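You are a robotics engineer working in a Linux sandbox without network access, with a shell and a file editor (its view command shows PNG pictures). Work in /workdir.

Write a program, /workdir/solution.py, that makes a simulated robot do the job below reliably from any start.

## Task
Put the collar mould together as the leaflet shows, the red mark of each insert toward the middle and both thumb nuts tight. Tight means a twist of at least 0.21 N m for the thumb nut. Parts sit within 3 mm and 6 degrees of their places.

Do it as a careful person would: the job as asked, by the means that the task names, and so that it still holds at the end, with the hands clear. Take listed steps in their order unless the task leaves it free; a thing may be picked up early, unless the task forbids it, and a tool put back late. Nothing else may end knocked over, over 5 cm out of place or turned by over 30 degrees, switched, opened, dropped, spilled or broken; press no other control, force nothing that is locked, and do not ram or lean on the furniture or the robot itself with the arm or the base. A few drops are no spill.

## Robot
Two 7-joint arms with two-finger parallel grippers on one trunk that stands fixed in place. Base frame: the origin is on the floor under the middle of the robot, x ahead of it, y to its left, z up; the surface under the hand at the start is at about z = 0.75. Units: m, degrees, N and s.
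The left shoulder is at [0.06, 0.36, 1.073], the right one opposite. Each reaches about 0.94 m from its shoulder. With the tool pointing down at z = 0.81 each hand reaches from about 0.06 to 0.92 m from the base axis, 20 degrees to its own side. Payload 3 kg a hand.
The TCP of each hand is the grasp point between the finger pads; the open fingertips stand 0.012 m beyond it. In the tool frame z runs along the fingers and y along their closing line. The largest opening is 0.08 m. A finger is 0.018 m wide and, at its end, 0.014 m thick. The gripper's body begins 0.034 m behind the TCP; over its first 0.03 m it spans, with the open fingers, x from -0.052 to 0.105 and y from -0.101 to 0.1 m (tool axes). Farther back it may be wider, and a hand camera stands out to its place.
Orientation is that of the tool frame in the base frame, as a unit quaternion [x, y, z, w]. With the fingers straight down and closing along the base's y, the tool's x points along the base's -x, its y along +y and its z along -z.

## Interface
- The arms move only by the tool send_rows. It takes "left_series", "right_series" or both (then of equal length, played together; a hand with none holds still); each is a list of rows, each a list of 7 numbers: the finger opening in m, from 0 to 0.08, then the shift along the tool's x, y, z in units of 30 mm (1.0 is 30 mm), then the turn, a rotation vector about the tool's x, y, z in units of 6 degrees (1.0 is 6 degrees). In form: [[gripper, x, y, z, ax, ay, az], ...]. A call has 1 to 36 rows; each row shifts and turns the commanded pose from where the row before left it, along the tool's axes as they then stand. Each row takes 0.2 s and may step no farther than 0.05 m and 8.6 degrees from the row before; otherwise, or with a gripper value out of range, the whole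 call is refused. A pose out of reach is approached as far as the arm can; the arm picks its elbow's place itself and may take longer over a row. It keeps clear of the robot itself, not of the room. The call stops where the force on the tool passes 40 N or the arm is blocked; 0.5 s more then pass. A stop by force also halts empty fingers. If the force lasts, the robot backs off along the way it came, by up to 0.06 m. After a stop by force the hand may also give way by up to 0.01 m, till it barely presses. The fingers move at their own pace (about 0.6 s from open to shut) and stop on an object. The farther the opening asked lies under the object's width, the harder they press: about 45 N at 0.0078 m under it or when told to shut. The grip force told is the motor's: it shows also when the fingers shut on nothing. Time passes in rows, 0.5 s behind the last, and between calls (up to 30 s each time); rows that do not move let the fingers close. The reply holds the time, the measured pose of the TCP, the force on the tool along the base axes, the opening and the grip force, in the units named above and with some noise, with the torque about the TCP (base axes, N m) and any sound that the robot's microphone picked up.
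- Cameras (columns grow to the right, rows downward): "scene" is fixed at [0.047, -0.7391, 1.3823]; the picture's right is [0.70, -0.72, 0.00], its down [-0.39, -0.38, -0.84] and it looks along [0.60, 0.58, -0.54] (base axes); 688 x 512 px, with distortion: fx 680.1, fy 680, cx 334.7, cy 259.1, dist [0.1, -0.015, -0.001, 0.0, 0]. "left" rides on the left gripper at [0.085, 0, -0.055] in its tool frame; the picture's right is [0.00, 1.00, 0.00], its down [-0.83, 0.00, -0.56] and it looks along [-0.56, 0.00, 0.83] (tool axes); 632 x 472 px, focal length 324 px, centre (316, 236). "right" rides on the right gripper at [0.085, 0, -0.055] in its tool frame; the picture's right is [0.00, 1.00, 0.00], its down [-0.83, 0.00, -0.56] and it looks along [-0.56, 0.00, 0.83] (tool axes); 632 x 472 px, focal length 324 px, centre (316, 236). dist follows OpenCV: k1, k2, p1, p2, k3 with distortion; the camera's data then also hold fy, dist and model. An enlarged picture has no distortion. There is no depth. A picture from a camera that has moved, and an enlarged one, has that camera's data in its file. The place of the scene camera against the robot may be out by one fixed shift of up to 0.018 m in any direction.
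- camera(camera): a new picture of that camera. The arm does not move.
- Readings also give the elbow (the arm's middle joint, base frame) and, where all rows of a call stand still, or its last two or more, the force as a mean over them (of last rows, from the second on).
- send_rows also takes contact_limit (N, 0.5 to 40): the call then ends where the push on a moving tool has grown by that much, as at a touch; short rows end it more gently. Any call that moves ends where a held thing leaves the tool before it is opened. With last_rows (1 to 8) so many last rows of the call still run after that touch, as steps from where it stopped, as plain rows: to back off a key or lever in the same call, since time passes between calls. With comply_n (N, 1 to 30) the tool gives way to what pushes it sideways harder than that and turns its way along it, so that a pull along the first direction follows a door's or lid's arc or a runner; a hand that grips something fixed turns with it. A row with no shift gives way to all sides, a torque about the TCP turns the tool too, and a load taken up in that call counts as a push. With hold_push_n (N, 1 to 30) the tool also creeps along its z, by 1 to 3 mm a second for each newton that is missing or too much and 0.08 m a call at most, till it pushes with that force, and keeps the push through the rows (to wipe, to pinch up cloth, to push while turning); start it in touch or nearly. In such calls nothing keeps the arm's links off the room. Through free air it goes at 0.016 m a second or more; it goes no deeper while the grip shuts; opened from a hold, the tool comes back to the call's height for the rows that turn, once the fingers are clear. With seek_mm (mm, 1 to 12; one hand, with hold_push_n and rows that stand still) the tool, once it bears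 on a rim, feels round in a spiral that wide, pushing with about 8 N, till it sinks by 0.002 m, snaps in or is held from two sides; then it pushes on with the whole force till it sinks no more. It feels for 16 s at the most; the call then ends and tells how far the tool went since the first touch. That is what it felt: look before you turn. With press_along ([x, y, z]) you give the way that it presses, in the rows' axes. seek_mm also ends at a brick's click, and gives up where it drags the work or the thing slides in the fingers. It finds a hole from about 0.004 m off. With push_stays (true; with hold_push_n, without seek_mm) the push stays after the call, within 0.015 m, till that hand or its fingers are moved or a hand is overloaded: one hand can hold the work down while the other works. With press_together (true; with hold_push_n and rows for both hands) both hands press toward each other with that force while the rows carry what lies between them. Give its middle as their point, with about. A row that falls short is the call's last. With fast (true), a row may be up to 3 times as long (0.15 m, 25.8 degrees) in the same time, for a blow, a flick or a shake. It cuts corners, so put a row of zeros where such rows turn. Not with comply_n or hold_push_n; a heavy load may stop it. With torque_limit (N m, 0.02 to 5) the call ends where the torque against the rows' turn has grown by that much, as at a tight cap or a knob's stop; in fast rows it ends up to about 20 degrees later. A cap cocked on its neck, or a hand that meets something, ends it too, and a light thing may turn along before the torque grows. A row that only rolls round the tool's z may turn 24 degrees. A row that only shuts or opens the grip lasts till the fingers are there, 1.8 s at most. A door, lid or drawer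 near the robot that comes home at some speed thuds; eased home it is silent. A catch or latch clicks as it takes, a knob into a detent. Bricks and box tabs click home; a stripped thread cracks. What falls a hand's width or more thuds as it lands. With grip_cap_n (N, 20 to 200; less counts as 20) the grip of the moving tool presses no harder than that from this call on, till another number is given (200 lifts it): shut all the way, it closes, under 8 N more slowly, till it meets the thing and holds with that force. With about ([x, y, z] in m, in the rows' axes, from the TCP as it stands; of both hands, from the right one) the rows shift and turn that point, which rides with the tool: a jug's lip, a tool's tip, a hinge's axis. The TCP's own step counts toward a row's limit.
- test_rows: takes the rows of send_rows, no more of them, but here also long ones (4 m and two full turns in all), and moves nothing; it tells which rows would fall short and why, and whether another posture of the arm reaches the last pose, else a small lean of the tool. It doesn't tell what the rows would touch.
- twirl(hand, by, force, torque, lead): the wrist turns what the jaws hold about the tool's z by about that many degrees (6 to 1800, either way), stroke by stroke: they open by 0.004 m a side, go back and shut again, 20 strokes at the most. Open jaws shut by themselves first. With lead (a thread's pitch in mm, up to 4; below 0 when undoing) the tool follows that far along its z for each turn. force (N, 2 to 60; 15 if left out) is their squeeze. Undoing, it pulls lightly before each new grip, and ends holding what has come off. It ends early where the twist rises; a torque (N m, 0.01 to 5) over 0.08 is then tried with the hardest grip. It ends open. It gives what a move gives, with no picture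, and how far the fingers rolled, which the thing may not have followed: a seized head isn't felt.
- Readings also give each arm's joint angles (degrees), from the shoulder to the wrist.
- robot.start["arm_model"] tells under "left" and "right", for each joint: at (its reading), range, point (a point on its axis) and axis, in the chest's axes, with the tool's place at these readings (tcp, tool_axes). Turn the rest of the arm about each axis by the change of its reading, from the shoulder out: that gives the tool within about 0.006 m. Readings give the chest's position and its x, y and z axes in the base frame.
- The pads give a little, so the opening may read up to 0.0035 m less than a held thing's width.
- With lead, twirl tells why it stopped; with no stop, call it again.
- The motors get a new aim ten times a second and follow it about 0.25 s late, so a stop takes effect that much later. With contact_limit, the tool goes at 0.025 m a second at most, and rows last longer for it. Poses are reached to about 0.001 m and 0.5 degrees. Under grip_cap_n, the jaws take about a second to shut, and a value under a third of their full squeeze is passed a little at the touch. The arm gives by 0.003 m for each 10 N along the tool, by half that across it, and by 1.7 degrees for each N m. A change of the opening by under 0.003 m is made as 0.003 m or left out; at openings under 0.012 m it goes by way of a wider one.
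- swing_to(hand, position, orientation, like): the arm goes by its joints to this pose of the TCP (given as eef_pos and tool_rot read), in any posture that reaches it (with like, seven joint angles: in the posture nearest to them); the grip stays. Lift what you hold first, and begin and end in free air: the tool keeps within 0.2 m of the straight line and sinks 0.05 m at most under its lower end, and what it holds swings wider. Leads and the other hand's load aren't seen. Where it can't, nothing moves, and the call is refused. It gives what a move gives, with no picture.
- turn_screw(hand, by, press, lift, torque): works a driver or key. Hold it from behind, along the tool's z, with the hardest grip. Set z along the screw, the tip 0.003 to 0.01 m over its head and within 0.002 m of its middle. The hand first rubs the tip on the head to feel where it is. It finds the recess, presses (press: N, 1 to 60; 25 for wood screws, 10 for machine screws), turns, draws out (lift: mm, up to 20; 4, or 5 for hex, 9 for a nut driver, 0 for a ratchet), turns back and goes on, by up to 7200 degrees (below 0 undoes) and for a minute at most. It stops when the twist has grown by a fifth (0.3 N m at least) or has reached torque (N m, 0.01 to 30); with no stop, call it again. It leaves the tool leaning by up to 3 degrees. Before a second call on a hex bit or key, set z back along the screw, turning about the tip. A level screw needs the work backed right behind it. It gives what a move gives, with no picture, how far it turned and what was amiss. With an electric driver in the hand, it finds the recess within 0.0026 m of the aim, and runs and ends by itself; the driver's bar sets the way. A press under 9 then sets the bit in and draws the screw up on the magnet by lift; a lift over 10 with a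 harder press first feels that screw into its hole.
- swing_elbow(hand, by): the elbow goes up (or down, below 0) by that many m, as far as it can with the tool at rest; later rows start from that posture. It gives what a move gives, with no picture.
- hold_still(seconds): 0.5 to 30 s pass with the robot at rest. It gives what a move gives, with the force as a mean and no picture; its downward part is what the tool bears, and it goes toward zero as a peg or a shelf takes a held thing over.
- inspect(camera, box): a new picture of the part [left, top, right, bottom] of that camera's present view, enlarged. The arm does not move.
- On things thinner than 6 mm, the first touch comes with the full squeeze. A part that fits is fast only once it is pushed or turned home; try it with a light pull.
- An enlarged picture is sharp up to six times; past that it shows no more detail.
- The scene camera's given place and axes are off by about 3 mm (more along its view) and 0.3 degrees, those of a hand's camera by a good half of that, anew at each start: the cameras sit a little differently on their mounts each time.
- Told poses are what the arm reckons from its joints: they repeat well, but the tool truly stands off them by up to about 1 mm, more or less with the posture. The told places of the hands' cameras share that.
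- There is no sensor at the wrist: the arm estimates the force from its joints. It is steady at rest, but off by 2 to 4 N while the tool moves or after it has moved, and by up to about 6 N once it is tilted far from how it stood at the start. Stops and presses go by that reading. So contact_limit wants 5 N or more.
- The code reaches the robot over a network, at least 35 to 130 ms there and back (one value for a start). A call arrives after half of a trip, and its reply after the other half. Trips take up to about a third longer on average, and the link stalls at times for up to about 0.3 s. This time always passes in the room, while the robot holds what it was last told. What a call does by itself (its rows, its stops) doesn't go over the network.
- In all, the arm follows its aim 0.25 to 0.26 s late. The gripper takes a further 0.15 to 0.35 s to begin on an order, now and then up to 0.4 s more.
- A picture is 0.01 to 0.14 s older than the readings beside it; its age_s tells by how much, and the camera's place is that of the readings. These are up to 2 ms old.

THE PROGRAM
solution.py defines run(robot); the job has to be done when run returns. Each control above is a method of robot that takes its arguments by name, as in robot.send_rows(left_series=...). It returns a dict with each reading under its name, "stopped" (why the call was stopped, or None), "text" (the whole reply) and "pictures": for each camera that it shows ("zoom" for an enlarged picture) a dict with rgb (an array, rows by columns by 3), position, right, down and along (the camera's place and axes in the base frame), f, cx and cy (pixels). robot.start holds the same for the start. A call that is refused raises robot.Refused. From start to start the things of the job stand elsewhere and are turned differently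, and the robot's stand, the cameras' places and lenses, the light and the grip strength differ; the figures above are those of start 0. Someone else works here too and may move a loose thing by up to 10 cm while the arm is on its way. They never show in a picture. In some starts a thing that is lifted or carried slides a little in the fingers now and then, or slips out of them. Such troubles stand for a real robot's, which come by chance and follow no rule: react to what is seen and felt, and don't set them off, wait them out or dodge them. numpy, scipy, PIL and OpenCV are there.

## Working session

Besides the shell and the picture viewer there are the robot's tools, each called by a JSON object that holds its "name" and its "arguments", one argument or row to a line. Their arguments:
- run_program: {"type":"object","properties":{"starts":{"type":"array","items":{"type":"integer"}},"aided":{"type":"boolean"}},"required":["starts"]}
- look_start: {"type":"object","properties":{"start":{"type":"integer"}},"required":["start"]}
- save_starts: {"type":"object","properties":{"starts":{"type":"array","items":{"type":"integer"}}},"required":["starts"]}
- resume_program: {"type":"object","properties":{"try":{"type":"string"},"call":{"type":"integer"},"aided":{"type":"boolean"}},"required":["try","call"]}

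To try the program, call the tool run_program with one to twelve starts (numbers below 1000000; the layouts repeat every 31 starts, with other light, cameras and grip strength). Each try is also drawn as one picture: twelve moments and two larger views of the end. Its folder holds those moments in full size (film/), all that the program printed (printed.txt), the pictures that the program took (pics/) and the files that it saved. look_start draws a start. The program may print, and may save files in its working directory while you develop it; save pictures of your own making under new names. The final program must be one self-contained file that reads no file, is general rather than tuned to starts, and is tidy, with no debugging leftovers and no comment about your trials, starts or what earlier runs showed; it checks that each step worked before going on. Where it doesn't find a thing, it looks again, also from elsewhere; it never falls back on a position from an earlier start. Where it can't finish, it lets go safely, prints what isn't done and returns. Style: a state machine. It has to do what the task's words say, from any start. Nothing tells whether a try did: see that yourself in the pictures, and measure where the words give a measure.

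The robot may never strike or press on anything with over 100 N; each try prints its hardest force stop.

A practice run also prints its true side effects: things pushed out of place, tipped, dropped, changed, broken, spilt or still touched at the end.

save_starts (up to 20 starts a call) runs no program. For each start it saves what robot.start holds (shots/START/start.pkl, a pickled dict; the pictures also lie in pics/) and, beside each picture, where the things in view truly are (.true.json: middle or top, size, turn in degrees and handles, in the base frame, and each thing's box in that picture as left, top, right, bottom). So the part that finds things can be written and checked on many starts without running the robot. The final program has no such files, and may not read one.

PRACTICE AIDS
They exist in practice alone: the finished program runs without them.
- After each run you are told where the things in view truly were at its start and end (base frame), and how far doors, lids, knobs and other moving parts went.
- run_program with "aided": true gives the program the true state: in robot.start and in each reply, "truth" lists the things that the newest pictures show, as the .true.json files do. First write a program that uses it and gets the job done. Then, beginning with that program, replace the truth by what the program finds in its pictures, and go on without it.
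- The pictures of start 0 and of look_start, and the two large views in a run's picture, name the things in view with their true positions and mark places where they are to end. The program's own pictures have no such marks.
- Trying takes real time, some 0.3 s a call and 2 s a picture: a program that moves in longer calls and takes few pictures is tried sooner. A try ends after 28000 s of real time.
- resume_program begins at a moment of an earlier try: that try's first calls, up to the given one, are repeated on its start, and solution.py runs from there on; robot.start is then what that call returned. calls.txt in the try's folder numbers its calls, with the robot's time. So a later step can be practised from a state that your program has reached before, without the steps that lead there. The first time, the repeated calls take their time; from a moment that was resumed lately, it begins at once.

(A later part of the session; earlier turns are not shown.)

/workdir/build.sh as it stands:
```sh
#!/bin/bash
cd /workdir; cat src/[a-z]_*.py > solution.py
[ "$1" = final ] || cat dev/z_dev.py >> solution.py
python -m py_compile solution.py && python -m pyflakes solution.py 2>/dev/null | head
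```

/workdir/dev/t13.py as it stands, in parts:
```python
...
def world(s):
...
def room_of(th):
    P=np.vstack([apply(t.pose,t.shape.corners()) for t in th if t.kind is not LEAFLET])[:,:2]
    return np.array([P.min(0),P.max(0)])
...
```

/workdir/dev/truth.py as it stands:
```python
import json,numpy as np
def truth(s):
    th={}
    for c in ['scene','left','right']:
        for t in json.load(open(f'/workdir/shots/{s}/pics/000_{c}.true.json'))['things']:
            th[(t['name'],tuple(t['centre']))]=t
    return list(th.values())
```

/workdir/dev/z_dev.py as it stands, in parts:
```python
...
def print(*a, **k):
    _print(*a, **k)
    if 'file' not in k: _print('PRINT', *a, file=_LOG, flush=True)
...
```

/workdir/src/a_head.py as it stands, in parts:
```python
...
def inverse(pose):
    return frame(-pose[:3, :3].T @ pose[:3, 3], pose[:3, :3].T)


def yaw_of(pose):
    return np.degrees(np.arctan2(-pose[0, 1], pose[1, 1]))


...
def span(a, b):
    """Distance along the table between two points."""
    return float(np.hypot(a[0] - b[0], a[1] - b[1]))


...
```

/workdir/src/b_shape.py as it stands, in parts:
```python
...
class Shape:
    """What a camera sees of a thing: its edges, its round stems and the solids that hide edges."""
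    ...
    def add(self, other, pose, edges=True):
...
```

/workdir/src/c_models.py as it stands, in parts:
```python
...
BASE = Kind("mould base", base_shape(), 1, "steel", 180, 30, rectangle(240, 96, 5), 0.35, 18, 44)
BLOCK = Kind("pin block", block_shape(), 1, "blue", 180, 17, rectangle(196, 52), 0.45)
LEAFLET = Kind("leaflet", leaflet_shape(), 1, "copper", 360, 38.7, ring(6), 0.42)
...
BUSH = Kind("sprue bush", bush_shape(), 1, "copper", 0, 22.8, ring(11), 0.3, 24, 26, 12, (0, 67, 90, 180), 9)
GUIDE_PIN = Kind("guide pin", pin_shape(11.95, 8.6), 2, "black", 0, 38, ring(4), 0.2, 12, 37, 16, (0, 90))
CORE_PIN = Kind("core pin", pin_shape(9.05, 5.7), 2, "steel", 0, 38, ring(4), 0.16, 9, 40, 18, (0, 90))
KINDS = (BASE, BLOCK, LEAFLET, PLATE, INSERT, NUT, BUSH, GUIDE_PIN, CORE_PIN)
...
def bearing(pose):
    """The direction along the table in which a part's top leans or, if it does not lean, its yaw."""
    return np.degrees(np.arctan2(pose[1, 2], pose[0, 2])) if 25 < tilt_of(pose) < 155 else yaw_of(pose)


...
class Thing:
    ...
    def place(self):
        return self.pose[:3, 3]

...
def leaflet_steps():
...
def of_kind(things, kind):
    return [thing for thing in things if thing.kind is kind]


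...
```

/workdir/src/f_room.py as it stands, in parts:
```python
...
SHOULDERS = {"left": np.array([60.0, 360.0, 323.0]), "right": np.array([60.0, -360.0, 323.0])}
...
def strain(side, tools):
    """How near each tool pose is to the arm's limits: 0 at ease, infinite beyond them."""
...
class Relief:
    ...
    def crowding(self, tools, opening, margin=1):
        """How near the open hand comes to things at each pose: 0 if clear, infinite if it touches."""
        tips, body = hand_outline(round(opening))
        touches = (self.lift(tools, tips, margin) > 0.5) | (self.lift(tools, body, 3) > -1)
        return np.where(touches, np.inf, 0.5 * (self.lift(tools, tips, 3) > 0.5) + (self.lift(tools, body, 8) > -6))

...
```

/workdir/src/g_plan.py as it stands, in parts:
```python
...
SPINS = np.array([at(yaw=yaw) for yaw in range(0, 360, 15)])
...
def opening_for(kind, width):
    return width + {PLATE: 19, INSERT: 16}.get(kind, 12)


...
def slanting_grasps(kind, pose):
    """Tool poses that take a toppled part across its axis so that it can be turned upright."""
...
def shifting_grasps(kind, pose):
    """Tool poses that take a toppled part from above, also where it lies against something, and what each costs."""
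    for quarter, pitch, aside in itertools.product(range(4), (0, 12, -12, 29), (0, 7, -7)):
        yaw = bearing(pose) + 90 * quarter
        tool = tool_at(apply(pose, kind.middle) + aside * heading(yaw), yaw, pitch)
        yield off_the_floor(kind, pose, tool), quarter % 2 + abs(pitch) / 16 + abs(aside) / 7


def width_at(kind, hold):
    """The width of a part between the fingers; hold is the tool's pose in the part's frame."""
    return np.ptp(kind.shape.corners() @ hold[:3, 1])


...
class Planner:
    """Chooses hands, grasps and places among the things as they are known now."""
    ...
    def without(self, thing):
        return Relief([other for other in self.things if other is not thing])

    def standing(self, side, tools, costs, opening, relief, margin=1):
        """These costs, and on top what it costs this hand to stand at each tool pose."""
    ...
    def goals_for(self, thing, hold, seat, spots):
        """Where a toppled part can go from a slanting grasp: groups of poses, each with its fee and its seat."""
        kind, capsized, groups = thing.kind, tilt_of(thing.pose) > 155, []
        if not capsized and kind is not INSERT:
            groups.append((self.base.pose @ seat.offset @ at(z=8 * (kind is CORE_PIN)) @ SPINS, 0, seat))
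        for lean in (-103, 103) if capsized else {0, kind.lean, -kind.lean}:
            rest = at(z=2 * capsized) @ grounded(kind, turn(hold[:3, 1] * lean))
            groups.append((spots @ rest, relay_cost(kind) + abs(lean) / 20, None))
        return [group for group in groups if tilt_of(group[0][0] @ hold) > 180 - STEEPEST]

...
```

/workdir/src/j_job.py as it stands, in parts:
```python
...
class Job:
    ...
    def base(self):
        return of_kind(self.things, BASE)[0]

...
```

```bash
                for goals, fee, goal_seat in self.goals_for(thing, hold, seat, spots):
                    there = self.standing(side, goals @ hold, fee + np.linspace(0, 1, len(goals)), opening, relief)
                    legs.append(Leg(here + there.min(), side, thing, start, grasp, goals[there.argmin()], width, goal_seat))
                    onward = min(onward, there.min())
                tools = rests @ inverse(thing.pose) @ grasp
                afterwards = np.minimum(afterwards, self.standing(side, tools, onward, opening + 16, relief))
        for (grasp, cost), side in itertools.product(shifting_grasps(kind, thing.pose), SHOULDERS):
            hold = inverse(thing.pose) @ grasp
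            width = width_at(kind, hold)
            here = self.standing(side, grasp[None], cost + 5, opening_for(kind, width), relief, 0)[0]
            there = self.standing(side, rests @ hold, here + afterwards, opening_for(kind, width), relief)
            legs.append(Leg(there.min(), side, thing, thing.pose, grasp, rests[there.argmin()], width))
        return legs

    def toward_seat(self, seat):
        """The carries that bring a part to this seat or nearer to it, the best first."""
        legs = []
        for thing in of_kind(self.things, seat.kind):
            if thing.toppled:
                legs += self.righting(thing, seat)
                continue
            relief = self.without(thing)
            direct = self.legs(thing, thing.pose, self.base.pose @ seat.offset, relief, seat)
            easy = direct and direct[0].cost < 4
            legs += direct + ([] if easy else self.relay(thing, seat, self.base.pose, relief))
        return best_first(legs)

'''
head = head.replace('''def opening_for(kind, width):''', '''def best_first(legs):
    return sorted((leg for leg in legs if np.isfinite(leg.cost)), key=lambda leg: leg.cost)


def opening_for(kind, width):''')
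tail = tail.replace('''            crowding = alone.crowding((self.base.pose @ seat.offset @ tools).reshape(-1, 4, 4), opening_for(kind))
''', '''            there = (self.base.pose @ seat.offset @ tools).reshape(-1, 4, 4)
            crowding = alone.crowding(there, opening_for(kind, kind.width))
''')
tail = tail.replace('''        fees = [np.inf if thing.kind in (BLOCK, LEAFLET, PLATE, CORE_PIN) else relay_cost(thing.kind) for thing in others]
''', '''        fees = [relay_cost(thing.kind) if thing.kind in (INSERT, NUT, BUSH, GUIDE_PIN) and not thing.toppled else np.inf
                for thing in others]
''')
a = tail.index('        if blocked.any():')
tail = tail[:a] + '''        if not blocked.any():
            handle = at(pull.handle)
            legs = self.legs(self.base, self.base.pose @ handle, goal @ handle, self.without(self.base))
            return [replace(leg, start=self.base.pose, goal=goal) for leg in legs]
        thing = others[blocked[0].argmax()]
        way = [Thing(BASE, pose, self.base.shape) for pose in pull.way]
        future = Relief([other for other in others if other is not thing] + way[-1:])
        return best_first(leg for seat in of_kind(seats, thing.kind) if not thing.toppled
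                          for leg in self.relay(thing, seat, goal, future, Relief(way)))
'''
open('src/g_plan.py', 'w').write(head + tail)

sub('src/h_hand.py', '''    def roll(self, angle):
        """Rows that turn the tool about its own axis; above 0 they tighten a thread."""
        count = int(abs(angle) / 23.9) + 1''', '''    def roll(self, angle, step=23.9):
        """Rows that turn the tool about its own axis; above 0 they tighten a thread."""
        count = int(abs(angle) / step) + 1''')
EOF
cat > src/j_job.py <<'EOF'


# ---------------------------------------------------------------- the job

STROKE = 260.0          # of the wrist, when it turns a nut
THREAD = 1.5            # pitch of the studs
NUT_DOWN = 54.0         # height of a nut's foot on the cover plate
NUT_OPENING = 37.5      # of the fingers, when they turn back around a nut
TWIST = 0.3             # N m that a nut has to bear without turning

# For each round of the survey: the shift ahead, the y of the left and of the right hand, and their yaw.
ROUNDS = ((0, 160, -160, 0), (0, 290, -340, 0), (30, 40, -430, 0), (-60, 310, -40, 0), (0, 200, -200, 60))


class Job:
    """The state machine. Each state is a method that returns the next one.

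    survey -> hunt -> choose -> approach -> grasp -> carry -> aim -> lower -> release -> check -> choose
    choose -> approach -> grasp -> drag -> survey, if the base has to come within reach
    choose -> take_nut -> run_down -> tighten -> choose, for a nut that stands on its stud
    Any trouble leads to recover and from there to a new survey; the last state is finish.
    """

    def __init__(self, robot):
        self.robot = robot
        self.hands = {side: Hand(robot, side) for side in SHOULDERS}
        self.seats = leaflet_steps()
        self.things = []            # all that stands on the table
        self.phantoms = []          # parts that a closer look or the fingers did not bear out
        self.shunned = []           # tool poses that did not work
        self.leads = []             # places at which a missing part may lie
        self.lost_at = np.zeros(3)
        self.room = self.pull = None
        self.base_settled = False
        self.hand = self.leg = self.hold = self.target = None
        self.setbacks = self.searches = self.turns = self.tries = 0

    def run(self):
        state = self.survey
        while state:
            try:
                state = state()
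            except (Trouble, self.robot.Refused) as trouble:
                print(f"{state.__name__}: {trouble}")
                self.setbacks += 1
                state = self.recover if self.setbacks <= 24 else self.finish

    # what is known

    @property
    def base(self):
        return of_kind(self.things, BASE)[0]

    def open_seats(self):
        return [seat for seat in self.seats if not seat.filled]

    def loose_nut(self):
        return next((seat for seat in of_kind(self.seats, NUT) if seat.filled and not seat.tight), None)

    def wanted(self, kind):
        return 1 if kind in (BASE, BLOCK, LEAFLET) else len(of_kind(self.open_seats(), kind))

    def missing(self):
        return [kind for kind in KINDS if len(of_kind(self.things, kind)) < self.wanted(kind)]

    def others(self, thing):
        return [other for other in self.things if other is not thing]

    def planner(self):
        return Planner(self.things, self.room, self.shunned)

    def mould_shape(self, without=None):
        shape = Shape().add(BASE.shape, np.eye(4))
        for seat in self.seats:
            if seat.filled and seat is not without:
                shape.add(seat.kind.shape, seat.offset)
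        return shape

    def holding(self):
        return self.hold is not None and self.hand.opening > max(self.leg.width * 0.7, self.leg.width - 12)

    # moves that several states share

    def park(self, hand):
        rest = tool_at([500, 260 * np.sign(SHOULDERS[hand.side][1]), 430])
        if np.linalg.norm(hand.pose[:3, 3] - rest[:3, 3]) > 20:
            hand.travel(rest, Relief(self.things))

    def take_turn(self, side):
        """Makes this hand the working one and takes the other out of its way."""
        for hand in self.hands.values():
            if hand.side != side:
                self.hand = hand
                self.park(hand)
        self.hand = self.hands[side]

    def hover(self, point):
        """Brings a hand camera above a point, from another side after each setback. Tells whether one gets there."""
        stands = list(itertools.product(range(0, 360, 30), (0, 15, -15, 30)))
        tools = np.array([tool_at(point + UP * 85 - (10 + 1.5 * pitch) * heading(yaw), yaw, pitch) for yaw, pitch in stands])
        fees = np.array([abs(wrap(yaw - 50 * self.searches)) / 90 + abs(pitch) / 16 for yaw, pitch in stands])
        relief = Relief(self.things)
        costs = {side: self.planner().standing(side, tools, fees, 60, relief) for side in self.hands}
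        side = min(costs, key=lambda side: costs[side].min() + 0.5 * (self.hands[side] is not self.hand))
        if np.isinf(costs[side].min()):
            return False
        self.take_turn(side)
        self.hand.grip = 60.0
        self.hand.travel(tools[costs[side].argmin()], relief)
        return True

    def let_go(self):
        """Sets down what the working hand still holds, opens it and lifts it clear."""
        hand = self.hand
        if self.holding() and self.leg.thing.kind is not BASE:
            hand.send(hand.rows([at(z=8 - hand.pose[2, 3]) @ hand.pose], 5), contact_limit=8)
        self.hold = None
        if hand and hand.grip == 0:
            hand.set_grip(min(hand.opening + 14, 80))
            hand.send(hand.rows([at(z=45) @ hand.pose], 15))

    # looks that several states share

    def overview(self, hand, tool, views):
        """Adds a picture from high above to this hand's views. The first ones also tell how its camera sits."""
        hand.grip = 80.0
        hand.travel(tool, Relief(self.things))
        views.append(hand.look())
        if self.room is None:
            start = Hand(self.robot, hand.side)
            hand.mount = find_mount([View(self.robot.start["pictures"][hand.side], start.pose, start.opening), *views])
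            for view in views if hand.mount is not None else ():
                view.remount(hand.mount)

    def sight_mould(self, view, hiding=()):
        """Notes where the base is and returns its pose as this hand sees it."""
        base = self.base
        pose, share = locate([view], base, [*of_kind(self.things, BLOCK), *hiding])
        if share < BASE.doubt + 0.1:
            raise Trouble("the mould base is not where it was")
        base.pose = at(*pose[:2, 3], 0, yaw_of(pose))
        return pose

    def sight_part(self, thing):
        """Notes how a loose part lies and returns its pose as this hand sees it."""
        kind = thing.kind
        views = self.hand.look_closely(thing.middle + UP * kind.top / 5, 45 if thing.toppled else min(kind.width + 16, 60))
        pose = locate_part(views, kind, thing.middle, self.others(thing), thing)
        if pose is None:
            self.phantoms.append(thing)
            raise Trouble(f"the {kind.name} is not where it was")
        if kind in PINS and pose[:3, 2] @ thing.pose[:3, 2] < -0.5:
            pose = pose @ END_FOR_END
        if kind is PLATE and pose[:3, 0] @ thing.pose[:3, 0] < 0:
            pose = pose @ at(yaw=180)
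        if kind is INSERT and tilt_of(pose) < 25:
            pose, plain = toward_mark(views, pose)
            if plain < 0.1:
                self.shunned.append((self.hand.side, self.leg.grasp))
                raise Trouble("the red mark of the insert cannot be made out")
        thing.pose = settled(kind, pose)
        return pose

    def examine(self, seat):
        """Notes whether a seat is filled, or a part stands askew on it. Returns that part's pose; None if there is none."""
        kind, seat.filled = seat.kind, False
        self.base.shape = self.mould_shape()
        expected = Thing(kind, self.base.pose @ seat.offset, kind.shape)
        views = self.hand.look_closely(expected.place + UP * kind.top, min(kind.width, 44) / 2 + 18)
        mould = self.sight_mould(views[0], [expected])
        lowest = at(*seat.offset[:2, 3], NUT_DOWN) if kind is NUT else seat.offset
        shape = among(kind.shape, mould @ lowest, [Thing(BASE, mould, self.base.shape)])
        raised = shifted_best(views[-1], shape, [mould @ lowest], np.arange(0, 14, 0.5)[:, None] * UP)
        fits = [fit(views, shape, pose, (1, 1, 3, 2, 2, 3 if kind.period else 0), 3) for pose in (mould @ seat.offset, raised)]
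        pose, share = fits[int(fits[1][1] > fits[0][1] + 0.04)]
        if share < 0.52:
            return None
        pose = toward_mark(views, pose)[0] if kind is INSERT else pose
        miss = inverse(mould @ lowest) @ pose
        if span(miss[:3, 3], UP) > 2.5 or miss[2, 3] > (12 if kind is NUT else 2.5) or max(tilt_of(miss), abs(yaw_of(miss))) > 5:
            self.things.append(Thing(kind, self.base.pose @ lowest @ miss, kind.shape))
            return pose
        seat.filled, seat.offset = True, at(z=max(0, miss[2, 3]) * (kind is NUT)) @ lowest
        self.base.shape = self.mould_shape()
        return pose

    # states that look for things

    def survey(self):
        """Looks at the whole table, from more and more places until all that is needed is found."""
        views, earlier = {side: [] for side in self.hands}, self.things
        x = min(self.base.place[0] - 40, 720) if earlier else 500
        if self.hand:
            self.park(self.hand)
        for number, (ahead, *sideways, yaw) in enumerate(ROUNDS):
            for (side, hand), y in zip(self.hands.items(), sideways):
                pitch = -8 if earlier or number else -20
                self.overview(hand, tool_at([max(x + ahead, 430), y, 325], -yaw * np.sign(y), pitch), views[side])
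            search = Search(sum(views.values(), []))
            for kind in KINDS if number else KINDS[:1]:
                shape = self.mould_shape() if kind is BASE else kind.shape
                poses = [thing.pose for thing in of_kind(earlier, kind) if not thing.toppled]
                search.find(kind, self.wanted(kind), shape, poses, self.phantoms)
            if not of_kind(search.things, BASE):
                x = 500 + 70 * number
                continue
            x = min(search.things[0].place[0] - 40, 720)
            if number:
                unseen = [kind for kind in (BLOCK, LEAFLET) if not of_kind(search.things, kind)]
                self.things = search.things + [thing for thing in earlier if thing.kind in unseen]
                if not self.missing():
                    break
        if not of_kind(search.things, BASE):
            print("the mould base is not to be found")
            return self.finish
        points = [apply(thing.pose, rim_of(thing.kind))[:, :2] for thing in self.things if thing.kind is not LEAFLET]
        points = np.vstack(points + ([] if self.room is None else [self.room]))
        self.room = np.array([points.min(0), points.max(0)])
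        self.pull, self.base_settled, self.leads = None, False, []
        for kind in (kind for kind in self.missing() if kind.hold):
            self.leads += [(kind, point, None) for point in leads(search.views, self.things, self.room, kind, self.lost_at)]
        for seat in self.open_seats()[:1]:
            place = (self.base.pose @ seat.offset)[:3, 3]
            self.leads.insert(0 if span(place, self.lost_at) < 40 else 3, (seat.kind, place + seat.kind.middle, seat))
        return self.hunt

    def hunt(self):
        """Looks closely at the next of the likely places for a part that the survey has not found."""
        self.leads = [lead for lead in self.leads if lead[0] in self.missing()]
        if not self.leads:
            return self.choose
        kind, point, seat = self.leads.pop(0)
        if not self.hover(point):
            return self.hunt
        if seat:
            self.examine(seat)
            return self.hunt
        views = self.hand.look_closely(point, 45)
        pose = locate_part(views, kind, point, self.things)
        if pose is not None:
            thing = Thing(kind, settled(kind, pose), kind.shape)
            if all(span(thing.middle, phantom.middle) > 6 for phantom in of_kind(self.phantoms, kind)):
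                self.things.append(thing)
        return self.hunt

    def choose(self):
        """Settles on the next carry, in the leaflet's order."""
        self.turns += 1
        seats, planner = self.open_seats(), self.planner()
        if self.turns > 120:
            return self.finish
        if self.loose_nut():
            return self.take_nut
        if not seats:
            return self.finish
        if not self.base_settled and all(seat.kind is INSERT for seat in self.seats if seat.filled):
            self.pull, self.base_settled = planner.best_pull(seats), True
        legs = planner.toward_pull(self.pull, seats) if self.pull else []
        if not legs:
            self.pull, legs = None, planner.toward_seat(seats[0])
        if not legs:
            print(f"no {seats[0].kind.name} is found where a hand can take it")
            self.searches, self.phantoms = self.searches + 1, []
            return self.survey if self.searches <= 4 else self.finish
        leg = self.leg = legs[0]
        leg.thing.pose, self.tries = leg.start, 0
        self.take_turn(leg.side)
        ends = leg.grasp, leg.goal @ inverse(leg.start) @ leg.grasp
        for count, end in enumerate(ends, 1):
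            if not self.hand.reaches([at(z=lift) @ tool for tool in ends[:count] for lift in (50, 0, 50)]):
                self.shunned.append((leg.side, end))
                return self.choose
        return self.approach

    # states that move a part

    def approach(self):
        """Brings the open hand above the thing and looks where exactly it is."""
        hand, leg, thing = self.hand, self.leg, self.leg.thing
        hand.grip = opening_for(thing.kind, leg.width)
        hand.travel(at(z=45 + 60 * max(0, -leg.grasp[2, 0])) @ leg.grasp, Relief(self.things))
        before = thing.middle
        pose = self.sight_mould(hand.look()) if thing.kind is BASE else self.sight_part(thing)
        change = thing.pose @ inverse(leg.start)
        if np.linalg.norm(thing.middle - before) > 8 or np.linalg.norm(turn_vector(change[:3, :3])) > 10:
            return self.choose
        leg.grasp = at(z=apply(pose, thing.kind.middle)[2] - thing.middle[2]) @ change @ leg.grasp
        self.hold = None
        return self.grasp

    def grasp(self):
        """Goes down around the thing and shuts the fingers."""
        hand, leg, thing = self.hand, self.leg, self.leg.thing
        kind, tool = thing.kind, leg.grasp
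        above = min(kind.width + 8, 40) if thing.toppled else kind.top + 18 - kind.hold
        hand.move(at(z=hand.pose[2, 3] - tool[2, 3]) @ tool, at(z=above) @ tool, step=20)
        hand.send(hand.rows([tool], 5), contact_limit=9)
        if np.linalg.norm(hand.pose[:3, 3] - tool[:3, 3]) > 3.5:
            self.shunned.append((hand.side, tool))
            raise Trouble(f"the fingers do not get around the {kind.name}")
        hand.set_grip(0.0)
        self.hold = inverse(tool) @ thing.pose
        if not self.holding() or hand.opening > leg.width + (8 if kind is INSERT or thing.toppled else 2.5):
            self.hold = None
            self.phantoms += [thing] * (kind is not BASE)
            raise Trouble(f"the fingers did not take the {kind.name}")
        return self.drag if kind is BASE else self.carry

    def drag(self):
        """Pulls the base over the table."""
        hand = self.hand
        way = [pose @ inverse(self.pull.way[0]) @ hand.pose for pose in self.pull.way[1:]]
        if not hand.send(hand.rows(way, 8, 2.5)):
            hand.ease(way[-1])
        return self.release

    def carry(self):
        """Takes the part to a point above its goal from which the camera sees that goal."""
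        leg, kind = self.leg, self.leg.thing.kind
        tool = leg.goal @ inverse(self.hold)
        if kind is PLATE and leg.seat:
            tool = at(*-65 * tool[:3, 1] * np.sign(tool[:3, 1] @ (tool[:3, 3] - SHOULDERS[leg.side]))) @ tool
        load = apply(self.hold, np.vstack([rim_of(kind), rim_of(kind) / 3]))
        self.hand.travel(at(z=100 * max(0, -tool[2, 0])) @ tool, Relief(self.others(leg.thing)), load)
        self.target = leg.goal
        return self.aim if tilt_of(leg.goal) < 25 else self.lower

    def aim(self):
        """Measures how the part sits in the fingers and where its place is."""
        hand, leg, kind, seat = self.hand, self.leg, self.leg.thing.kind, self.leg.seat
        held = hand.pose @ self.hold
        low, top = seat.entry if seat else held[2, 3], apply(held, UP * kind.top)
        views = hand.look_closely((top + [*leg.goal[:2, 3], low]) / 2, 0.4 * (top[2] - low) + min(kind.width, 44) / 2 + 8)
        if not self.holding():
            raise Trouble(f"the {kind.name} has slipped from the fingers")
        hold = locate_held(views, kind, self.hold)
        if hold is not None:
            self.hold = hold
        if not seat:
            return self.lower
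        if hold is None:
            raise Trouble(f"the {kind.name} cannot be made out in the fingers")
        held, before = Thing(kind, hand.pose @ hold, kind.shape), self.base.pose
        inside = inverse(before) @ leg.goal
        mould = self.sight_mould(views[0], [held])
        if kind is PLATE and span(mould[:3, 3], before[:3, 3]) < 2.5:
            mould = at(*(mould + before)[:3, 3] / 2, yaw_of(mould + before))
        if seat.host:
            pose = mould @ seat.host.offset
            shape = among(seat.host.kind.shape, pose, [held, Thing(BASE, mould, self.mould_shape(seat.host))])
            mould = fit(views, shape, pose, (1, 1, 0.2, 0, 0, 0.3), 1.5)[0] @ inverse(seat.host.offset)
        leg.goal = self.base.pose @ inside
        self.target = at(*(mould @ inside)[:3, 3], yaw_of(mould @ inside))
        return self.lower

    def lower(self):
        """Lets the part down until it rests, feeling for the hole if it stops above it."""
        hand, leg, kind = self.hand, self.leg, self.leg.thing.kind
        aside = 1.2 * heading(137 * self.tries) * (self.tries > 1)
        tool = at(*aside) @ self.target @ inverse(self.hold)
        rim = leg.seat.entry if leg.seat else Relief(self.others(leg.thing)).height(leg.goal[:3, 3], 0)
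        entry = max(0, rim - leg.goal[2, 3])

        def height():
            return hand.pose[2, 3] - tool[2, 3]

        if span(hand.pose[:3, 3], tool[:3, 3]) > 15:
            hand.move(at(z=max(0, entry + 15 - height())) @ hand.pose, at(z=entry + 15) @ tool, step=20)
        hand.move(at(z=entry + 10) @ tool, step=15)
        hand.move(at(z=entry + 4) @ tool, step=12)
        entered = True
        if kind is PLATE and leg.seat:
            hand.send(hand.rows([at(z=entry - 6) @ tool], 3), contact_limit=7)
            hold = locate_held([hand.look()], kind, self.hold)
            entered = height() < entry - 3 and hold is not None and tilt_of(inverse(hold) @ self.hold) < 1.5
        if entered:
            hand.send(hand.rows([at(z=-4) @ tool], 4), contact_limit=8)
        for _ in range(3 if entered and entry > 2 else 0):
            before = height()
            if before < 2.2 or not self.holding():
                break
            hand.send([hand.row()] * 5, hold_push_n=10, seek_mm=1.5 if kind is PLATE else 3,
                      press_along=list(-hand.pose[2, :3]))
            if height() > before - 1:
                break
        if not self.holding():
            raise Trouble(f"the {kind.name} has slipped from the fingers")
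        if height() < (2.2 if entry > 2 else 8):
            return self.release
        self.tries += 1
        if self.tries > (7 if leg.seat else 2):
            raise Trouble(f"the {kind.name} does not go down")
        hand.move(at(z=entry + 20 - height()) @ hand.pose, step=8)
        return self.carry

    def release(self):
        """Opens the fingers and lifts them clear."""
        hand, leg = self.hand, self.leg
        hand.set_grip(opening_for(leg.thing.kind, leg.width))
        self.hold, self.lost_at, leg.thing.pose = None, leg.goal[:3, 3], leg.goal
        hand.move(at(z=15) @ hand.pose, at(z=45 + 60 * max(0, -hand.pose[2, 0])) @ hand.pose, step=15)
        if leg.seat:
            return self.check
        if leg.back or leg.thing.kind is BASE:
            return self.survey
        return self.note if tilt_of(leg.start) > 25 else self.choose

    def note(self):
        """Looks how a part that was toppled has come to rest."""
        self.hover(self.leg.thing.middle)
        self.sight_part(self.leg.thing)
        return self.choose

    def check(self):
        """Looks whether the part sits in its place."""
        seat = self.leg.seat
        self.things.remove(self.leg.thing)
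        if self.examine(seat) is None:
            raise Trouble(f"the {seat.kind.name} does not show in its place")
        print(f"the {seat.kind.name} is", "in its place" if seat.filled else "askew")
        self.phantoms = []
        return self.choose

    # states that screw a nut down

    def stroke(self, angle, step, **options):
        """Takes a new grip on the nut and turns it on. Returns how far the wrist turned, and whether the twist stopped it."""
        hand, yaw = self.hand, self.hand.wound(self.target)
        if abs(hand.wound(hand.pose) - yaw) > 1.5:
            hand.grip = NUT_OPENING
            rows = [hand.row()] + hand.roll(hand.wound(hand.pose) - yaw)
            hand.grip = 0.0
            hand.send(rows + [hand.row()])
        if abs(hand.opening - NUT.width) > 3:
            raise Trouble("the fingers do not hold the nut")
        sink = np.clip(hand.pose[2, 3] - self.target[2, 3], 0, THREAD * angle / 360)
        stopped = hand.send([hand.row((0, 0, sink))] + hand.roll(angle, step), **options)
        if stopped and "torque" not in stopped:
            raise Trouble(f"the nut cannot be turned: {stopped}")
        return yaw - hand.wound(hand.pose), bool(stopped)

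    def take_nut(self):
        """Takes hold of the nut that stands on its stud, with the wrist wound back for a full stroke."""
        seat = self.loose_nut()
        place = self.lost_at = (self.base.pose @ seat.offset)[:3, 3]
        self.take_turn(min(self.hands, key=lambda side: strain(side, tool_at(place, wrist_middle(side, place)))
                           + 0.3 * (side != self.hand.side)))
        hand, yaw = self.hand, wrist_middle(self.hand.side, place) + STROKE / 2
        hand.grip = NUT_OPENING + 5
        hand.travel(tool_at(place + UP * (NUT.hold + 40), yaw), Relief(self.things))
        pose = self.examine(seat)
        if not seat.filled:
            raise Trouble("the nut is not on its stud")
        tool = tool_at(pose[:3, 3] + UP * NUT.hold, yaw)
        hand.move(at(z=16) @ tool, step=15)
        hand.move(tool, step=5, contact_limit=9)
        hand.set_grip(0.0)
        self.target = at(z=NUT_DOWN - 1 - seat.offset[2, 3]) @ tool
        return self.run_down

    def run_down(self):
        """Spins the nut down its stud, stroke by stroke, until it meets the plate."""
        left = (self.loose_nut().offset[2, 3] - NUT_DOWN) / THREAD * 360 + 200
        left -= self.stroke(STROKE, 23.9, torque_limit=0.35, hold_push_n=4)[0]
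        for _ in range(14):
            angle, stopped = self.stroke(STROKE, 23.9, torque_limit=0.35)
            left -= angle
            if left < (500 if stopped else 0) or angle < 60:
                break
        return self.tighten

    def tighten(self):
        """Turns the nut slowly until it has twice in a row withstood the twist, and looks whether it is down."""
        hand, seat, borne = self.hand, self.loose_nut(), 0
        for _ in range(9):
            angle, stopped = self.stroke(100, 6, torque_limit=TWIST)
            borne = borne + 1 if stopped and angle < 60 else 0
            if borne == 2:
                break
        hand.set_grip(NUT_OPENING + 5)
        hand.move(at(z=15) @ hand.pose, at(z=45) @ hand.pose, step=15)
        seat.offset = at(*seat.offset[:2, 3], NUT_DOWN)
        self.examine(seat)
        if not seat.filled or seat.offset[2, 3] > NUT_DOWN + 2 or borne < 2:
            raise Trouble("the nut is not tight")
        seat.tight = True
        print("the thumb nut is tight")
        return self.choose

    # states for when things go wrong, and the last one

    def recover(self):
        """Puts back what the hand holds, or else frees it, so that the table can be looked at anew."""
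        leg = self.leg
        if self.hold is not None:
            self.lost_at = self.hand.pose[:3, 3]
        if self.holding() and leg.thing.kind is not BASE and not leg.back:
            self.shunned.append((leg.side, leg.goal @ inverse(self.hold)))
            self.leg, self.tries = replace(leg, goal=leg.thing.pose, seat=None, back=True), 0
            return self.carry
        self.let_go()
        return self.survey

    def finish(self):
        """Takes the hands out of the way and tells what is not done."""
        for step in (self.let_go, *(partial(self.park, hand) for hand in self.hands.values())):
            try:
                step()
            except (Trouble, self.robot.Refused) as trouble:
                print(f"finish: {trouble}")
        left = [f"placing a {seat.kind.name}" for seat in self.open_seats()]
        left += ["tightening a thumb nut" for seat in of_kind(self.seats, NUT) if not seat.tight]
        print("not done: " + ", ".join(left) if left else "the mould is together and both nuts are tight")
        return None


def run(robot):
    Job(robot).run()
EOF
sed -i 's/from functools import lru_cache/from functools import lru_cache, partial/' src/a_head.py
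sed -i "s/'survey choose approach grasp drag carry aim lower release note check screw verify recover finish right tip'/'survey hunt choose approach grasp drag carry aim lower release note check take_nut run_down tighten recover finish'/" dev/z_dev.py
./build.sh; cat > dev/t36.py <<'EOF'
from t13 import *
def nm(l):
    t=l.goal@inverse(l.start)@l.grasp
    pit=lambda T: np.degrees(np.arcsin(-T[2,0]))
    return '%s c%.1f p%.0f>%.0f w%.0f %s'%(l.side[0].upper(),l.cost,pit(l.grasp),pit(t),l.width,'SEAT' if l.seat else 't%.0f'%tilt_of(l.goal))
rng=np.random.default_rng(int(sys.argv[1])); ok=n=0
for it in range(int(sys.argv[2])):
    s=int(rng.choice([0,2,3,4,5,7,12,14,15,18,20,23,25,26,27,28])); th=world(s); room=room_of(th); seats=leaflet_steps(); base=of_kind(th,BASE)[0]
    k=int(rng.choice([1,2,3,3,4,5,5,7,8,9])); 
    for seat in seats[:k]:
        th.remove(of_kind(th,seat.kind)[0]); base.shape=Shape().add(base.shape,np.eye(4)).add(seat.kind.shape,seat.offset)
    seat=seats[k]; kind=seat.kind
    mine=of_kind(th,kind); thing=mine[0]
    for o in mine[1:]: th.remove(o)
    rel=Relief([t for t in th if t is not thing]); tilt=rng.choice(kind.tilts[1:])
    while 1:
        p=thing.place*[1,1,0]+np.r_[rng.normal(0,35,2),0]; f=float(rel.height(p,0)); pose=at(*p[:2],f,rng.uniform(0,360))@at_rest(kind,tilt)
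        if round(f) in (0,17) and rel.lift(pose[None],kind.shape.corners(),0)[0]<.5: break
    thing.pose=pose; out=[]; t0=time.time(); P=Planner(th,room); n+=1
    for j in range(5):
        L=P.toward_seat(seat)
        if not L: out.append('FAIL'); break
        l=L[0]; out.append(nm(l))
        if l.seat: ok+=1; break
        t=tilt_of(l.goal); r=min(kind.tilts,key=lambda r:abs(r-t))
        thing.pose=at(*apply(l.goal,kind.middle)[:2],0,bearing(l.goal))@at_rest(kind,r)
    print('L%d'%s,kind.name[:6],tilt,'f%d'%f,'%.0fs'%(time.time()-t0),' | '.join(out),flush=True)
print(ok,n)
EOF
cd dev; (python t36.py 1 20 > o1.txt 2>&1 & python t36.py 2 20 > o2.txt 2>&1; wait); cat o1.txt o2.txt
```

```text
L14 guide  90 f0 0s FAIL
L4 core p 90 f17 1s R c1.9 p-50>40 w9 SEAT
L20 guide  90 f0 1s R c3.1 p-50>40 w12 SEAT
L26 core p 90 f17 2s L c0.9 p-50>40 w9 SEAT
L28 core p 90 f17 1s R c1.4 p-50>40 w9 SEAT
L0 sprue  67 f0 3s R c0.7 p-29>38 w24 SEAT
L5 cavity 180 f0 5s L c9.8 p27>-50 w44 t103 | L c12.1 p-0>0 w25 t90 | L c5.1 p-50>10 w50 t30 | R c0.1 p-0>-0 w44 SEAT
L7 thumb  90 f0 1s R c2.4 p-44>46 w30 SEAT
L15 core p 90 f17 2s L c0.3 p-50>40 w9 SEAT
L18 thumb  90 f0 1s R c0.5 p-44>46 w30 SEAT
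L4 guide  90 f0 1s FAIL
L20 guide  90 f0 3s R c8.2 p-0>-0 w41 t90 | R c1.6 p-44>46 w12 SEAT
L2 guide  90 f0 2s R c7.0 p-0>-0 w12 t90 | R c1.9 p-44>46 w12 SEAT
L7 core p 90 f17 1s R c0.3 p-44>46 w9 SEAT
L27 cavity 180 f0 5s L c8.8 p27>-50 w44 t103 | L c5.1 p29>-31 w50 t30 | L c0.9 p-0>-0 w44 SEAT
L20 guide  90 f0 1s R c2.9 p-44>46 w12 SEAT
L4 thumb  48 f0 5s R c0.2 p29>-19 w30 SEAT
L18 guide  90 f0 2s R c9.7 p12>12 w41 t90 | L c1.6 p-44>46 w12 SEAT
L28 thumb  90 f0 1s R c5.5 p20>-52 w30 t18 | L c1.1 p-0>-0 w30 SEAT
L27 thumb  48 f0 4s L c0.3 p-20>28 w30 SEAT
18 20
L26 core p 90 f17 2s R c0.9 p-44>46 w9 SEAT
L7 guide  90 f0 1s R c2.6 p-44>46 w12 SEAT
L15 core p 90 f17 2s L c0.3 p-44>46 w9 SEAT
L23 guide  90 f0 2s L c6.2 p-0>-0 w12 t90 | R c1.1 p-44>46 w12 SEAT
L27 thumb  180 f0 6s R c8.8 p27>-50 w30 t103 | L c5.3 p-0>-0 w30 t90 | L c0.3 p-44>46 w30 SEAT
L20 guide  90 f0 3s R c7.7 p-0>-0 w41 t90 | R c1.6 p-44>46 w12 SEAT
L15 thumb  180 f0 5s R c8.8 p27>-50 w30 t103 | R c5.3 p-0>-0 w30 t90 | R c0.2 p-44>46 w30 SEAT
L14 core p 90 f0 2s R c7.8 p-0>-0 w41 t90 | R c0.3 p-44>46 w9 SEAT
L18 guide  90 f0 2s R c9.1 p12>12 w12 t90 | L c1.7 p-44>46 w12 SEAT
L14 thumb  90 f0 2s R c1.2 p-44>46 w30 SEAT
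L18 guide  90 f0 2s R c8.4 p12>12 w12 t90 | L c1.6 p-44>46 w12 SEAT
L7 guide  90 f0 1s R c1.6 p-44>46 w12 SEAT
L0 core p 90 f17 2s R c0.3 p-50>40 w9 SEAT
L26 core p 90 f17 2s R c1.3 p-50>40 w9 SEAT
L25 guide  90 f0 1s R c2.4 p-50>40 w12 SEAT
L3 core p 90 f0 3s R c6.3 p-0>-0 w9 t90 | L c0.8 p-44>46 w9 SEAT
L2 guide  90 f0 1s R c2.5 p-44>46 w12 SEAT
L15 thumb  90 f0 2s R c1.1 p-44>46 w31 SEAT
L2 guide  90 f0 1s R c3.0 p-50>40 w12 SEAT
L14 thumb  48 f0 4s R c1.4 p10>-38 w30 SEAT
20 20
```

```bash
cd /workdir/dev && cat plot.py | head -30; sed -e "s/if not L: out.append('FAIL'); break/if not L: out.append('FAIL'); pickle.dump((s,k,pose),open('f%d.pkl'%s,'wb')); print(pose[:3,3],bearing(pose),[(t.kind.name,t.place.round(),round(yaw_of(t.pose))) for t in th if t.kind in (LEAFLET,BASE,BLOCK) or span(t.place,thing.place)<100],room); break/" t36.py > t36b.py; python t36b.py 1 11 | grep -B1 FAIL
```

```text
import cv2,numpy as np,pickle,sys
from truth import truth
S=420
def px(x,y): return (int((.65-y)*S),int((1.15-x)*S))
def box(im,c,sz,yaw,col,th=1):
    a=np.radians(yaw); e=np.array([np.cos(a),np.sin(a)]); n=np.array([-e[1],e[0]])
    P=[np.array(c[:2])+e*sz[0]/2*i+n*sz[1]/2*j for i,j in((1,1),(1,-1),(-1,-1),(-1,1))]
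    cv2.polylines(im,[np.array([px(*p) for p in P])],True,col,th)
def draw(T,s,tb=None):
    im=np.full((int(.9*S),int(1.3*S),3),255,np.uint8)
    for sy in(.36,-.36):
        cv2.circle(im,px(.06,sy),int(.78*S),(180,220,180),1)
    for t in T:
        n=t['name']; c=t['centre']
        col={'mould base':(0,0,0),'cavity insert':(0,150,220),'core pin':(200,0,200),'guide pin':(0,0,0),'cover plate':(130,130,130),'sprue bush':(0,0,255),'thumb nut':(0,180,0),'pin block':(255,0,0),'leaflet':(200,200,0)}.get(n,(0,0,200))
        if t['size'][0]<.06: cv2.circle(im,px(*c[:2]),int(max(2,t['size'][0]/2*S)),col,-1)
        else: box(im,c,t['size'],t['yaw'],col,2 if n=='mould base' else 1)
    if tb is not None:
        cv2.line(im,px(tb[0],tb[1]),px(tb[0],-.65),(0,0,160)); cv2.line(im,px(tb[0],tb[1]),px(tb[0]+.524,tb[1]),(0,0,160))
    cv2.putText(im,str(s),(4,18),0,.6,(0,0,0),2); cv2.rectangle(im,(0,0),im.shape[1::-1],(0,0,0))
    return im
if __name__=='__main__':
    tb=pickle.load(open('table.pkl','rb'))
    L=list(map(int,sys.argv[1:])); ims=[draw(truth(s),s,(tb[s][0]-.524,tb[s][1])) for s in L]
    while len(ims)%4: ims.append(ims[0]*0)
    cv2.imwrite('v.png',np.vstack([np.hstack(ims[i:i+4]) for i in range(0,len(ims),4)]))
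 [ 826.23  328.86]]
L14 guide  90 f0 1s FAIL
--
 [ 729.87  470.  ]]
L4 guide  90 f0 1s FAIL
```

```bash
cd /workdir/dev && cat > t37.py <<'EOF'
from t13 import *
for f in sys.argv[1:]:
    s,k,pose=pickle.load(open(f,'rb')); th=world(s); room=room_of(th); seats=leaflet_steps(); base=of_kind(th,BASE)[0]
    for seat in seats[:k]:
        th.remove(of_kind(th,seat.kind)[0]); base.shape=Shape().add(base.shape,np.eye(4)).add(seat.kind.shape,seat.offset)
    seat=seats[k]; kind=seat.kind; mine=of_kind(th,kind); thing=mine[0]; thing.pose=pose
    for o in mine[1:]: th.remove(o)
    print(s,k,thing.middle,bearing(pose),[(t.kind.name,t.place.round(),round(yaw_of(t.pose))) for t in th if t.kind in (LEAFLET,BASE,BLOCK) or span(t.place,thing.place)<100])
    P=Planner(th,room); rel=P.without(thing); spots=P.spots(thing,rel,base.place); print(len(spots))
    print([ (side,round(P.standing(side,g[None],c,opening_for(kind,width_at(kind,inverse(pose)@g)),rel,0)[0],1)) for g,c in shifting_grasps(kind,pose) for side in SHOULDERS if np.isfinite(P.standing(side,g[None],c,opening_for(kind,width_at(kind,inverse(pose)@g)),rel,0)[0])][:5])
    spots = (np.array(spots[::len(spots) // 50 + 1])[:, None] @ SPINS[::2]).reshape(-1, 4, 4)
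    for g in slanting_grasps(kind,pose):
        hold=inverse(pose)@g
        for goals,fee,gs in P.goals_for(thing,hold,seat,spots):
            print(round(np.degrees(np.arcsin(-g[2,0]))),bool(gs),[(np.isfinite(strain(side,goals@hold)).sum(),np.isfinite(P.standing(side,goals@hold,0,24,rel)).sum()) for side in SHOULDERS],np.isfinite(rel.crowding(goals@hold,24)).sum())
EOF
python t37.py f14.pkl f4.pkl
```

```text
14 5 [ 825.76 -270.43    5.98] -18.48619903059225 [('mould base', array([645., -43.,   0.]), -13), ('guide pin', array([ 806., -264.,    6.]), -18), ('pin block', array([ 618., -270.,    0.]), -116), ('leaflet', array([806., -21.,   0.]), -93)]
366
[('right', np.float64(3.8)), ('right', np.float64(5.3)), ('right', np.float64(4.8))]
-50 True [(np.int64(12), np.int64(0)), (np.int64(14), np.int64(0))] 0
-50 False [(np.int64(241), np.int64(0)), (np.int64(298), np.int64(0))] 0
-44 True [(np.int64(12), np.int64(0)), (np.int64(14), np.int64(0))] 0
-44 False [(np.int64(232), np.int64(0)), (np.int64(292), np.int64(0))] 0
40 True [(np.int64(9), np.int64(0)), (np.int64(10), np.int64(0))] 0
40 False [(np.int64(189), np.int64(131)), (np.int64(250), np.int64(163))] 346
4 5 [ 625.48 -168.07    5.98] -176.58148265225665 [('mould base', array([597.,  12.,   0.]), -35), ('guide pin', array([ 646., -167.,    6.]), -177), ('sprue bush', array([ 718., -150.,    0.]), 31), ('pin block', array([ 683., -291.,    0.]), -102), ('leaflet', array([753., -88.,   0.]), -90)]
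346
[('left', np.float64(0.9)), ('right', np.float64(0.3)), ('left', np.float64(1.6)), ('right', np.float64(1.3)), ('left', np.float64(2.4))]
-50 True [(np.int64(15), np.int64(0)), (np.int64(16), np.int64(0))] 0
-50 False [(np.int64(410), np.int64(0)), (np.int64(289), np.int64(0))] 0
-44 True [(np.int64(15), np.int64(0)), (np.int64(16), np.int64(0))] 0
-44 False [(np.int64(402), np.int64(0)), (np.int64(288), np.int64(0))] 0
40 True [(np.int64(12), np.int64(0)), (np.int64(13), np.int64(3))] 3
40 False [(np.int64(366), np.int64(272)), (np.int64(264), np.int64(170))] 459
```

```bash
cd /workdir && sed -i 's/0.2, 12, 37, 16, (0, 90))/0.2, 12, 37, 20, (0, 90))/; s/0.16, 9, 40, 18, (0, 90))/0.16, 9, 40, 20, (0, 90))/' src/c_models.py && sed -i 's/at(z=8 \* (kind is CORE_PIN))/at(z=PIN_DROP * (kind in PINS))/; s/^SPINS = /PIN_DROP = 7.0          # by which a pin that is held aslant is left to slide into its hole\nSPINS = /' src/g_plan.py && cd dev && python t37.py f14.pkl f4.pkl | sed 's/np.int64//g' | grep -v "^\[\|^3" ; (python t36.py 3 25 > o1.txt 2>&1 & python t36.py 4 25 > o2.txt 2>&1; wait); cat o1.txt o2.txt | grep -v "^[^|]*SEAT$"
```

```text
14 5 [ 825.76 -270.43    5.98] -18.48619903059225 [('mould base', array([645., -43.,   0.]), -13), ('guide pin', array([ 806., -264.,    6.]), -18), ('pin block', array([ 618., -270.,    0.]), -116), ('leaflet', array([806., -21.,   0.]), -93)]
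-50 True [((12), (2)), ((15), (3))] 3
-50 False [((241), (126)), ((299), (104))] 256
-44 True [((12), (0)), ((14), (1))] 1
-44 False [((234), (0)), ((293), (0))] 0
40 True [((9), (6)), ((10), (7))] 8
40 False [((192), (132)), ((250), (174))] 369
4 5 [ 625.48 -168.07    5.98] -176.58148265225665 [('mould base', array([597.,  12.,   0.]), -35), ('guide pin', array([ 646., -167.,    6.]), -177), ('sprue bush', array([ 718., -150.,    0.]), 31), ('pin block', array([ 683., -291.,    0.]), -102), ('leaflet', array([753., -88.,   0.]), -90)]
-50 True [((15), (2)), ((17), (5))] 5
-50 False [((409), (243)), ((288), (124))] 336
-44 True [((15), (0)), ((16), (0))] 0
-44 False [((400), (0)), ((286), (0))] 0
40 True [((12), (5)), ((13), (10))] 10
40 False [((366), (275)), ((266), (172))] 462
L25 cavity 90 f0 2s L c5.3 p20>-40 w50 t30 | L c1.4 p-0>-0 w44 SEAT
L4 core p 90 f0 4s R c5.4 p-0>-0 w9 t90 | L c0.3 p-44>46 w9 SEAT
L12 cavity 90 f0 2s L c5.1 p29>-31 w50 t30 | L c0.9 p-0>-0 w44 SEAT
L20 guide  90 f0 3s R c5.6 p-0>-0 w12 t90 | R c0.6 p-44>46 w12 SEAT
L2 thumb  180 f0 4s R c8.8 p27>-50 w30 t103 | R c1.1 p-44>46 w30 SEAT
L5 core p 90 f17 3s R c5.3 p-0>-0 w9 t90 | R c0.3 p-44>46 w9 SEAT
L4 core p 90 f0 1s FAIL
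L28 cavity 180 f0 8s L c8.8 p27>-50 w44 t103 | L c5.1 p-29>31 w50 t30 | L c5.6 p10>10 w44 t0 | L c0.5 p-0>-0 w44 SEAT
L26 core p 90 f17 4s R c5.8 p-0>-0 w9 t90 | L c0.8 p-44>46 w9 SEAT
L26 sprue  90 f0 4s L c7.1 p12>12 w22 t90 | L c0.3 p-44>46 w24 SEAT
L20 core p 90 f0 3s R c6.4 p-0>-0 w9 t90 | R c0.8 p-44>46 w9 SEAT
L18 core p 90 f0 2s R c6.4 p-0>-0 w41 t90 | R c0.3 p-44>46 w9 SEAT
L0 sprue  180 f0 6s R c8.9 p27>-50 w24 t103 | L c5.2 p-0>-0 w24 t90 | L c0.2 p-44>46 w24 SEAT
24 25
L23 thumb  180 f0 5s R c8.8 p27>-50 w30 t103 | L c9.2 p29>29 w30 t90 | L c0.3 p-44>46 w30 SEAT
L12 core p 90 f0 2s R c9.2 p12>12 w41 t90 | L c0.9 p-44>46 w9 SEAT
L25 guide  90 f0 3s R c7.1 p-0>-0 w12 t90 | L c0.6 p-44>46 w12 SEAT
L27 guide  90 f0 2s R c8.0 p-0>-0 w12 t90 | L c2.9 p-50>40 w12 SEAT
L28 guide  90 f0 1s FAIL
L4 guide  90 f0 2s R c11.1 p-0>-0 w41 t90 | R c2.6 p-50>40 w12 SEAT
L18 guide  90 f0 2s R c5.7 p-0>-0 w12 t90 | R c0.7 p-44>46 w12 SEAT
L0 thumb  180 f0 8s L c8.8 p27>-50 w30 t103 | R c5.5 p-0>-0 w30 t90 | L c0.4 p-44>46 w30 SEAT
L2 core p 90 f0 2s R c5.9 p-0>-0 w9 t90 | R c0.9 p-44>46 w9 SEAT
L4 sprue  90 f0 1s FAIL
L3 core p 90 f0 2s R c7.6 p12>12 w9 t90 | L c0.3 p-44>46 w9 SEAT
L25 cavity 180 f0 5s L c8.9 p27>-50 w44 t103 | L c5.2 p29>-31 w50 t30 | L c1.5 p-0>-0 w44 SEAT
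L3 cavity 180 f0 9s R c9.0 p27>-50 w44 t103 | L c10.8 p12>12 w50 t90 | L c5.1 p-29>31 w50 t30 | R c1.7 p-0>-0 w44 SEAT
L23 cavity 180 f0 3s L c10.3 p27>-50 w44 t103 | L c6.7 p-29>31 w50 t30 | L c1.1 p-0>-0 w44 SEAT
L5 core p 90 f0 2s R c5.8 p-0>-0 w9 t90 | L c0.3 p-44>46 w9 SEAT
L15 guide  90 f0 1s FAIL
L14 thumb  180 f0 5s R c8.9 p27>-50 w30 t103 | R c5.4 p-0>-0 w30 t90 | R c0.3 p-44>46 w31 SEAT
22 25
```

```bash
cd /workdir && ./build.sh && cd dev && (python t36b.py 3 7 > o1.txt 2>&1; python t36b.py 4 23 > o2.txt 2>&1) > /dev/null 2>&1 &
sleep 1
```

```text
(no output)
```

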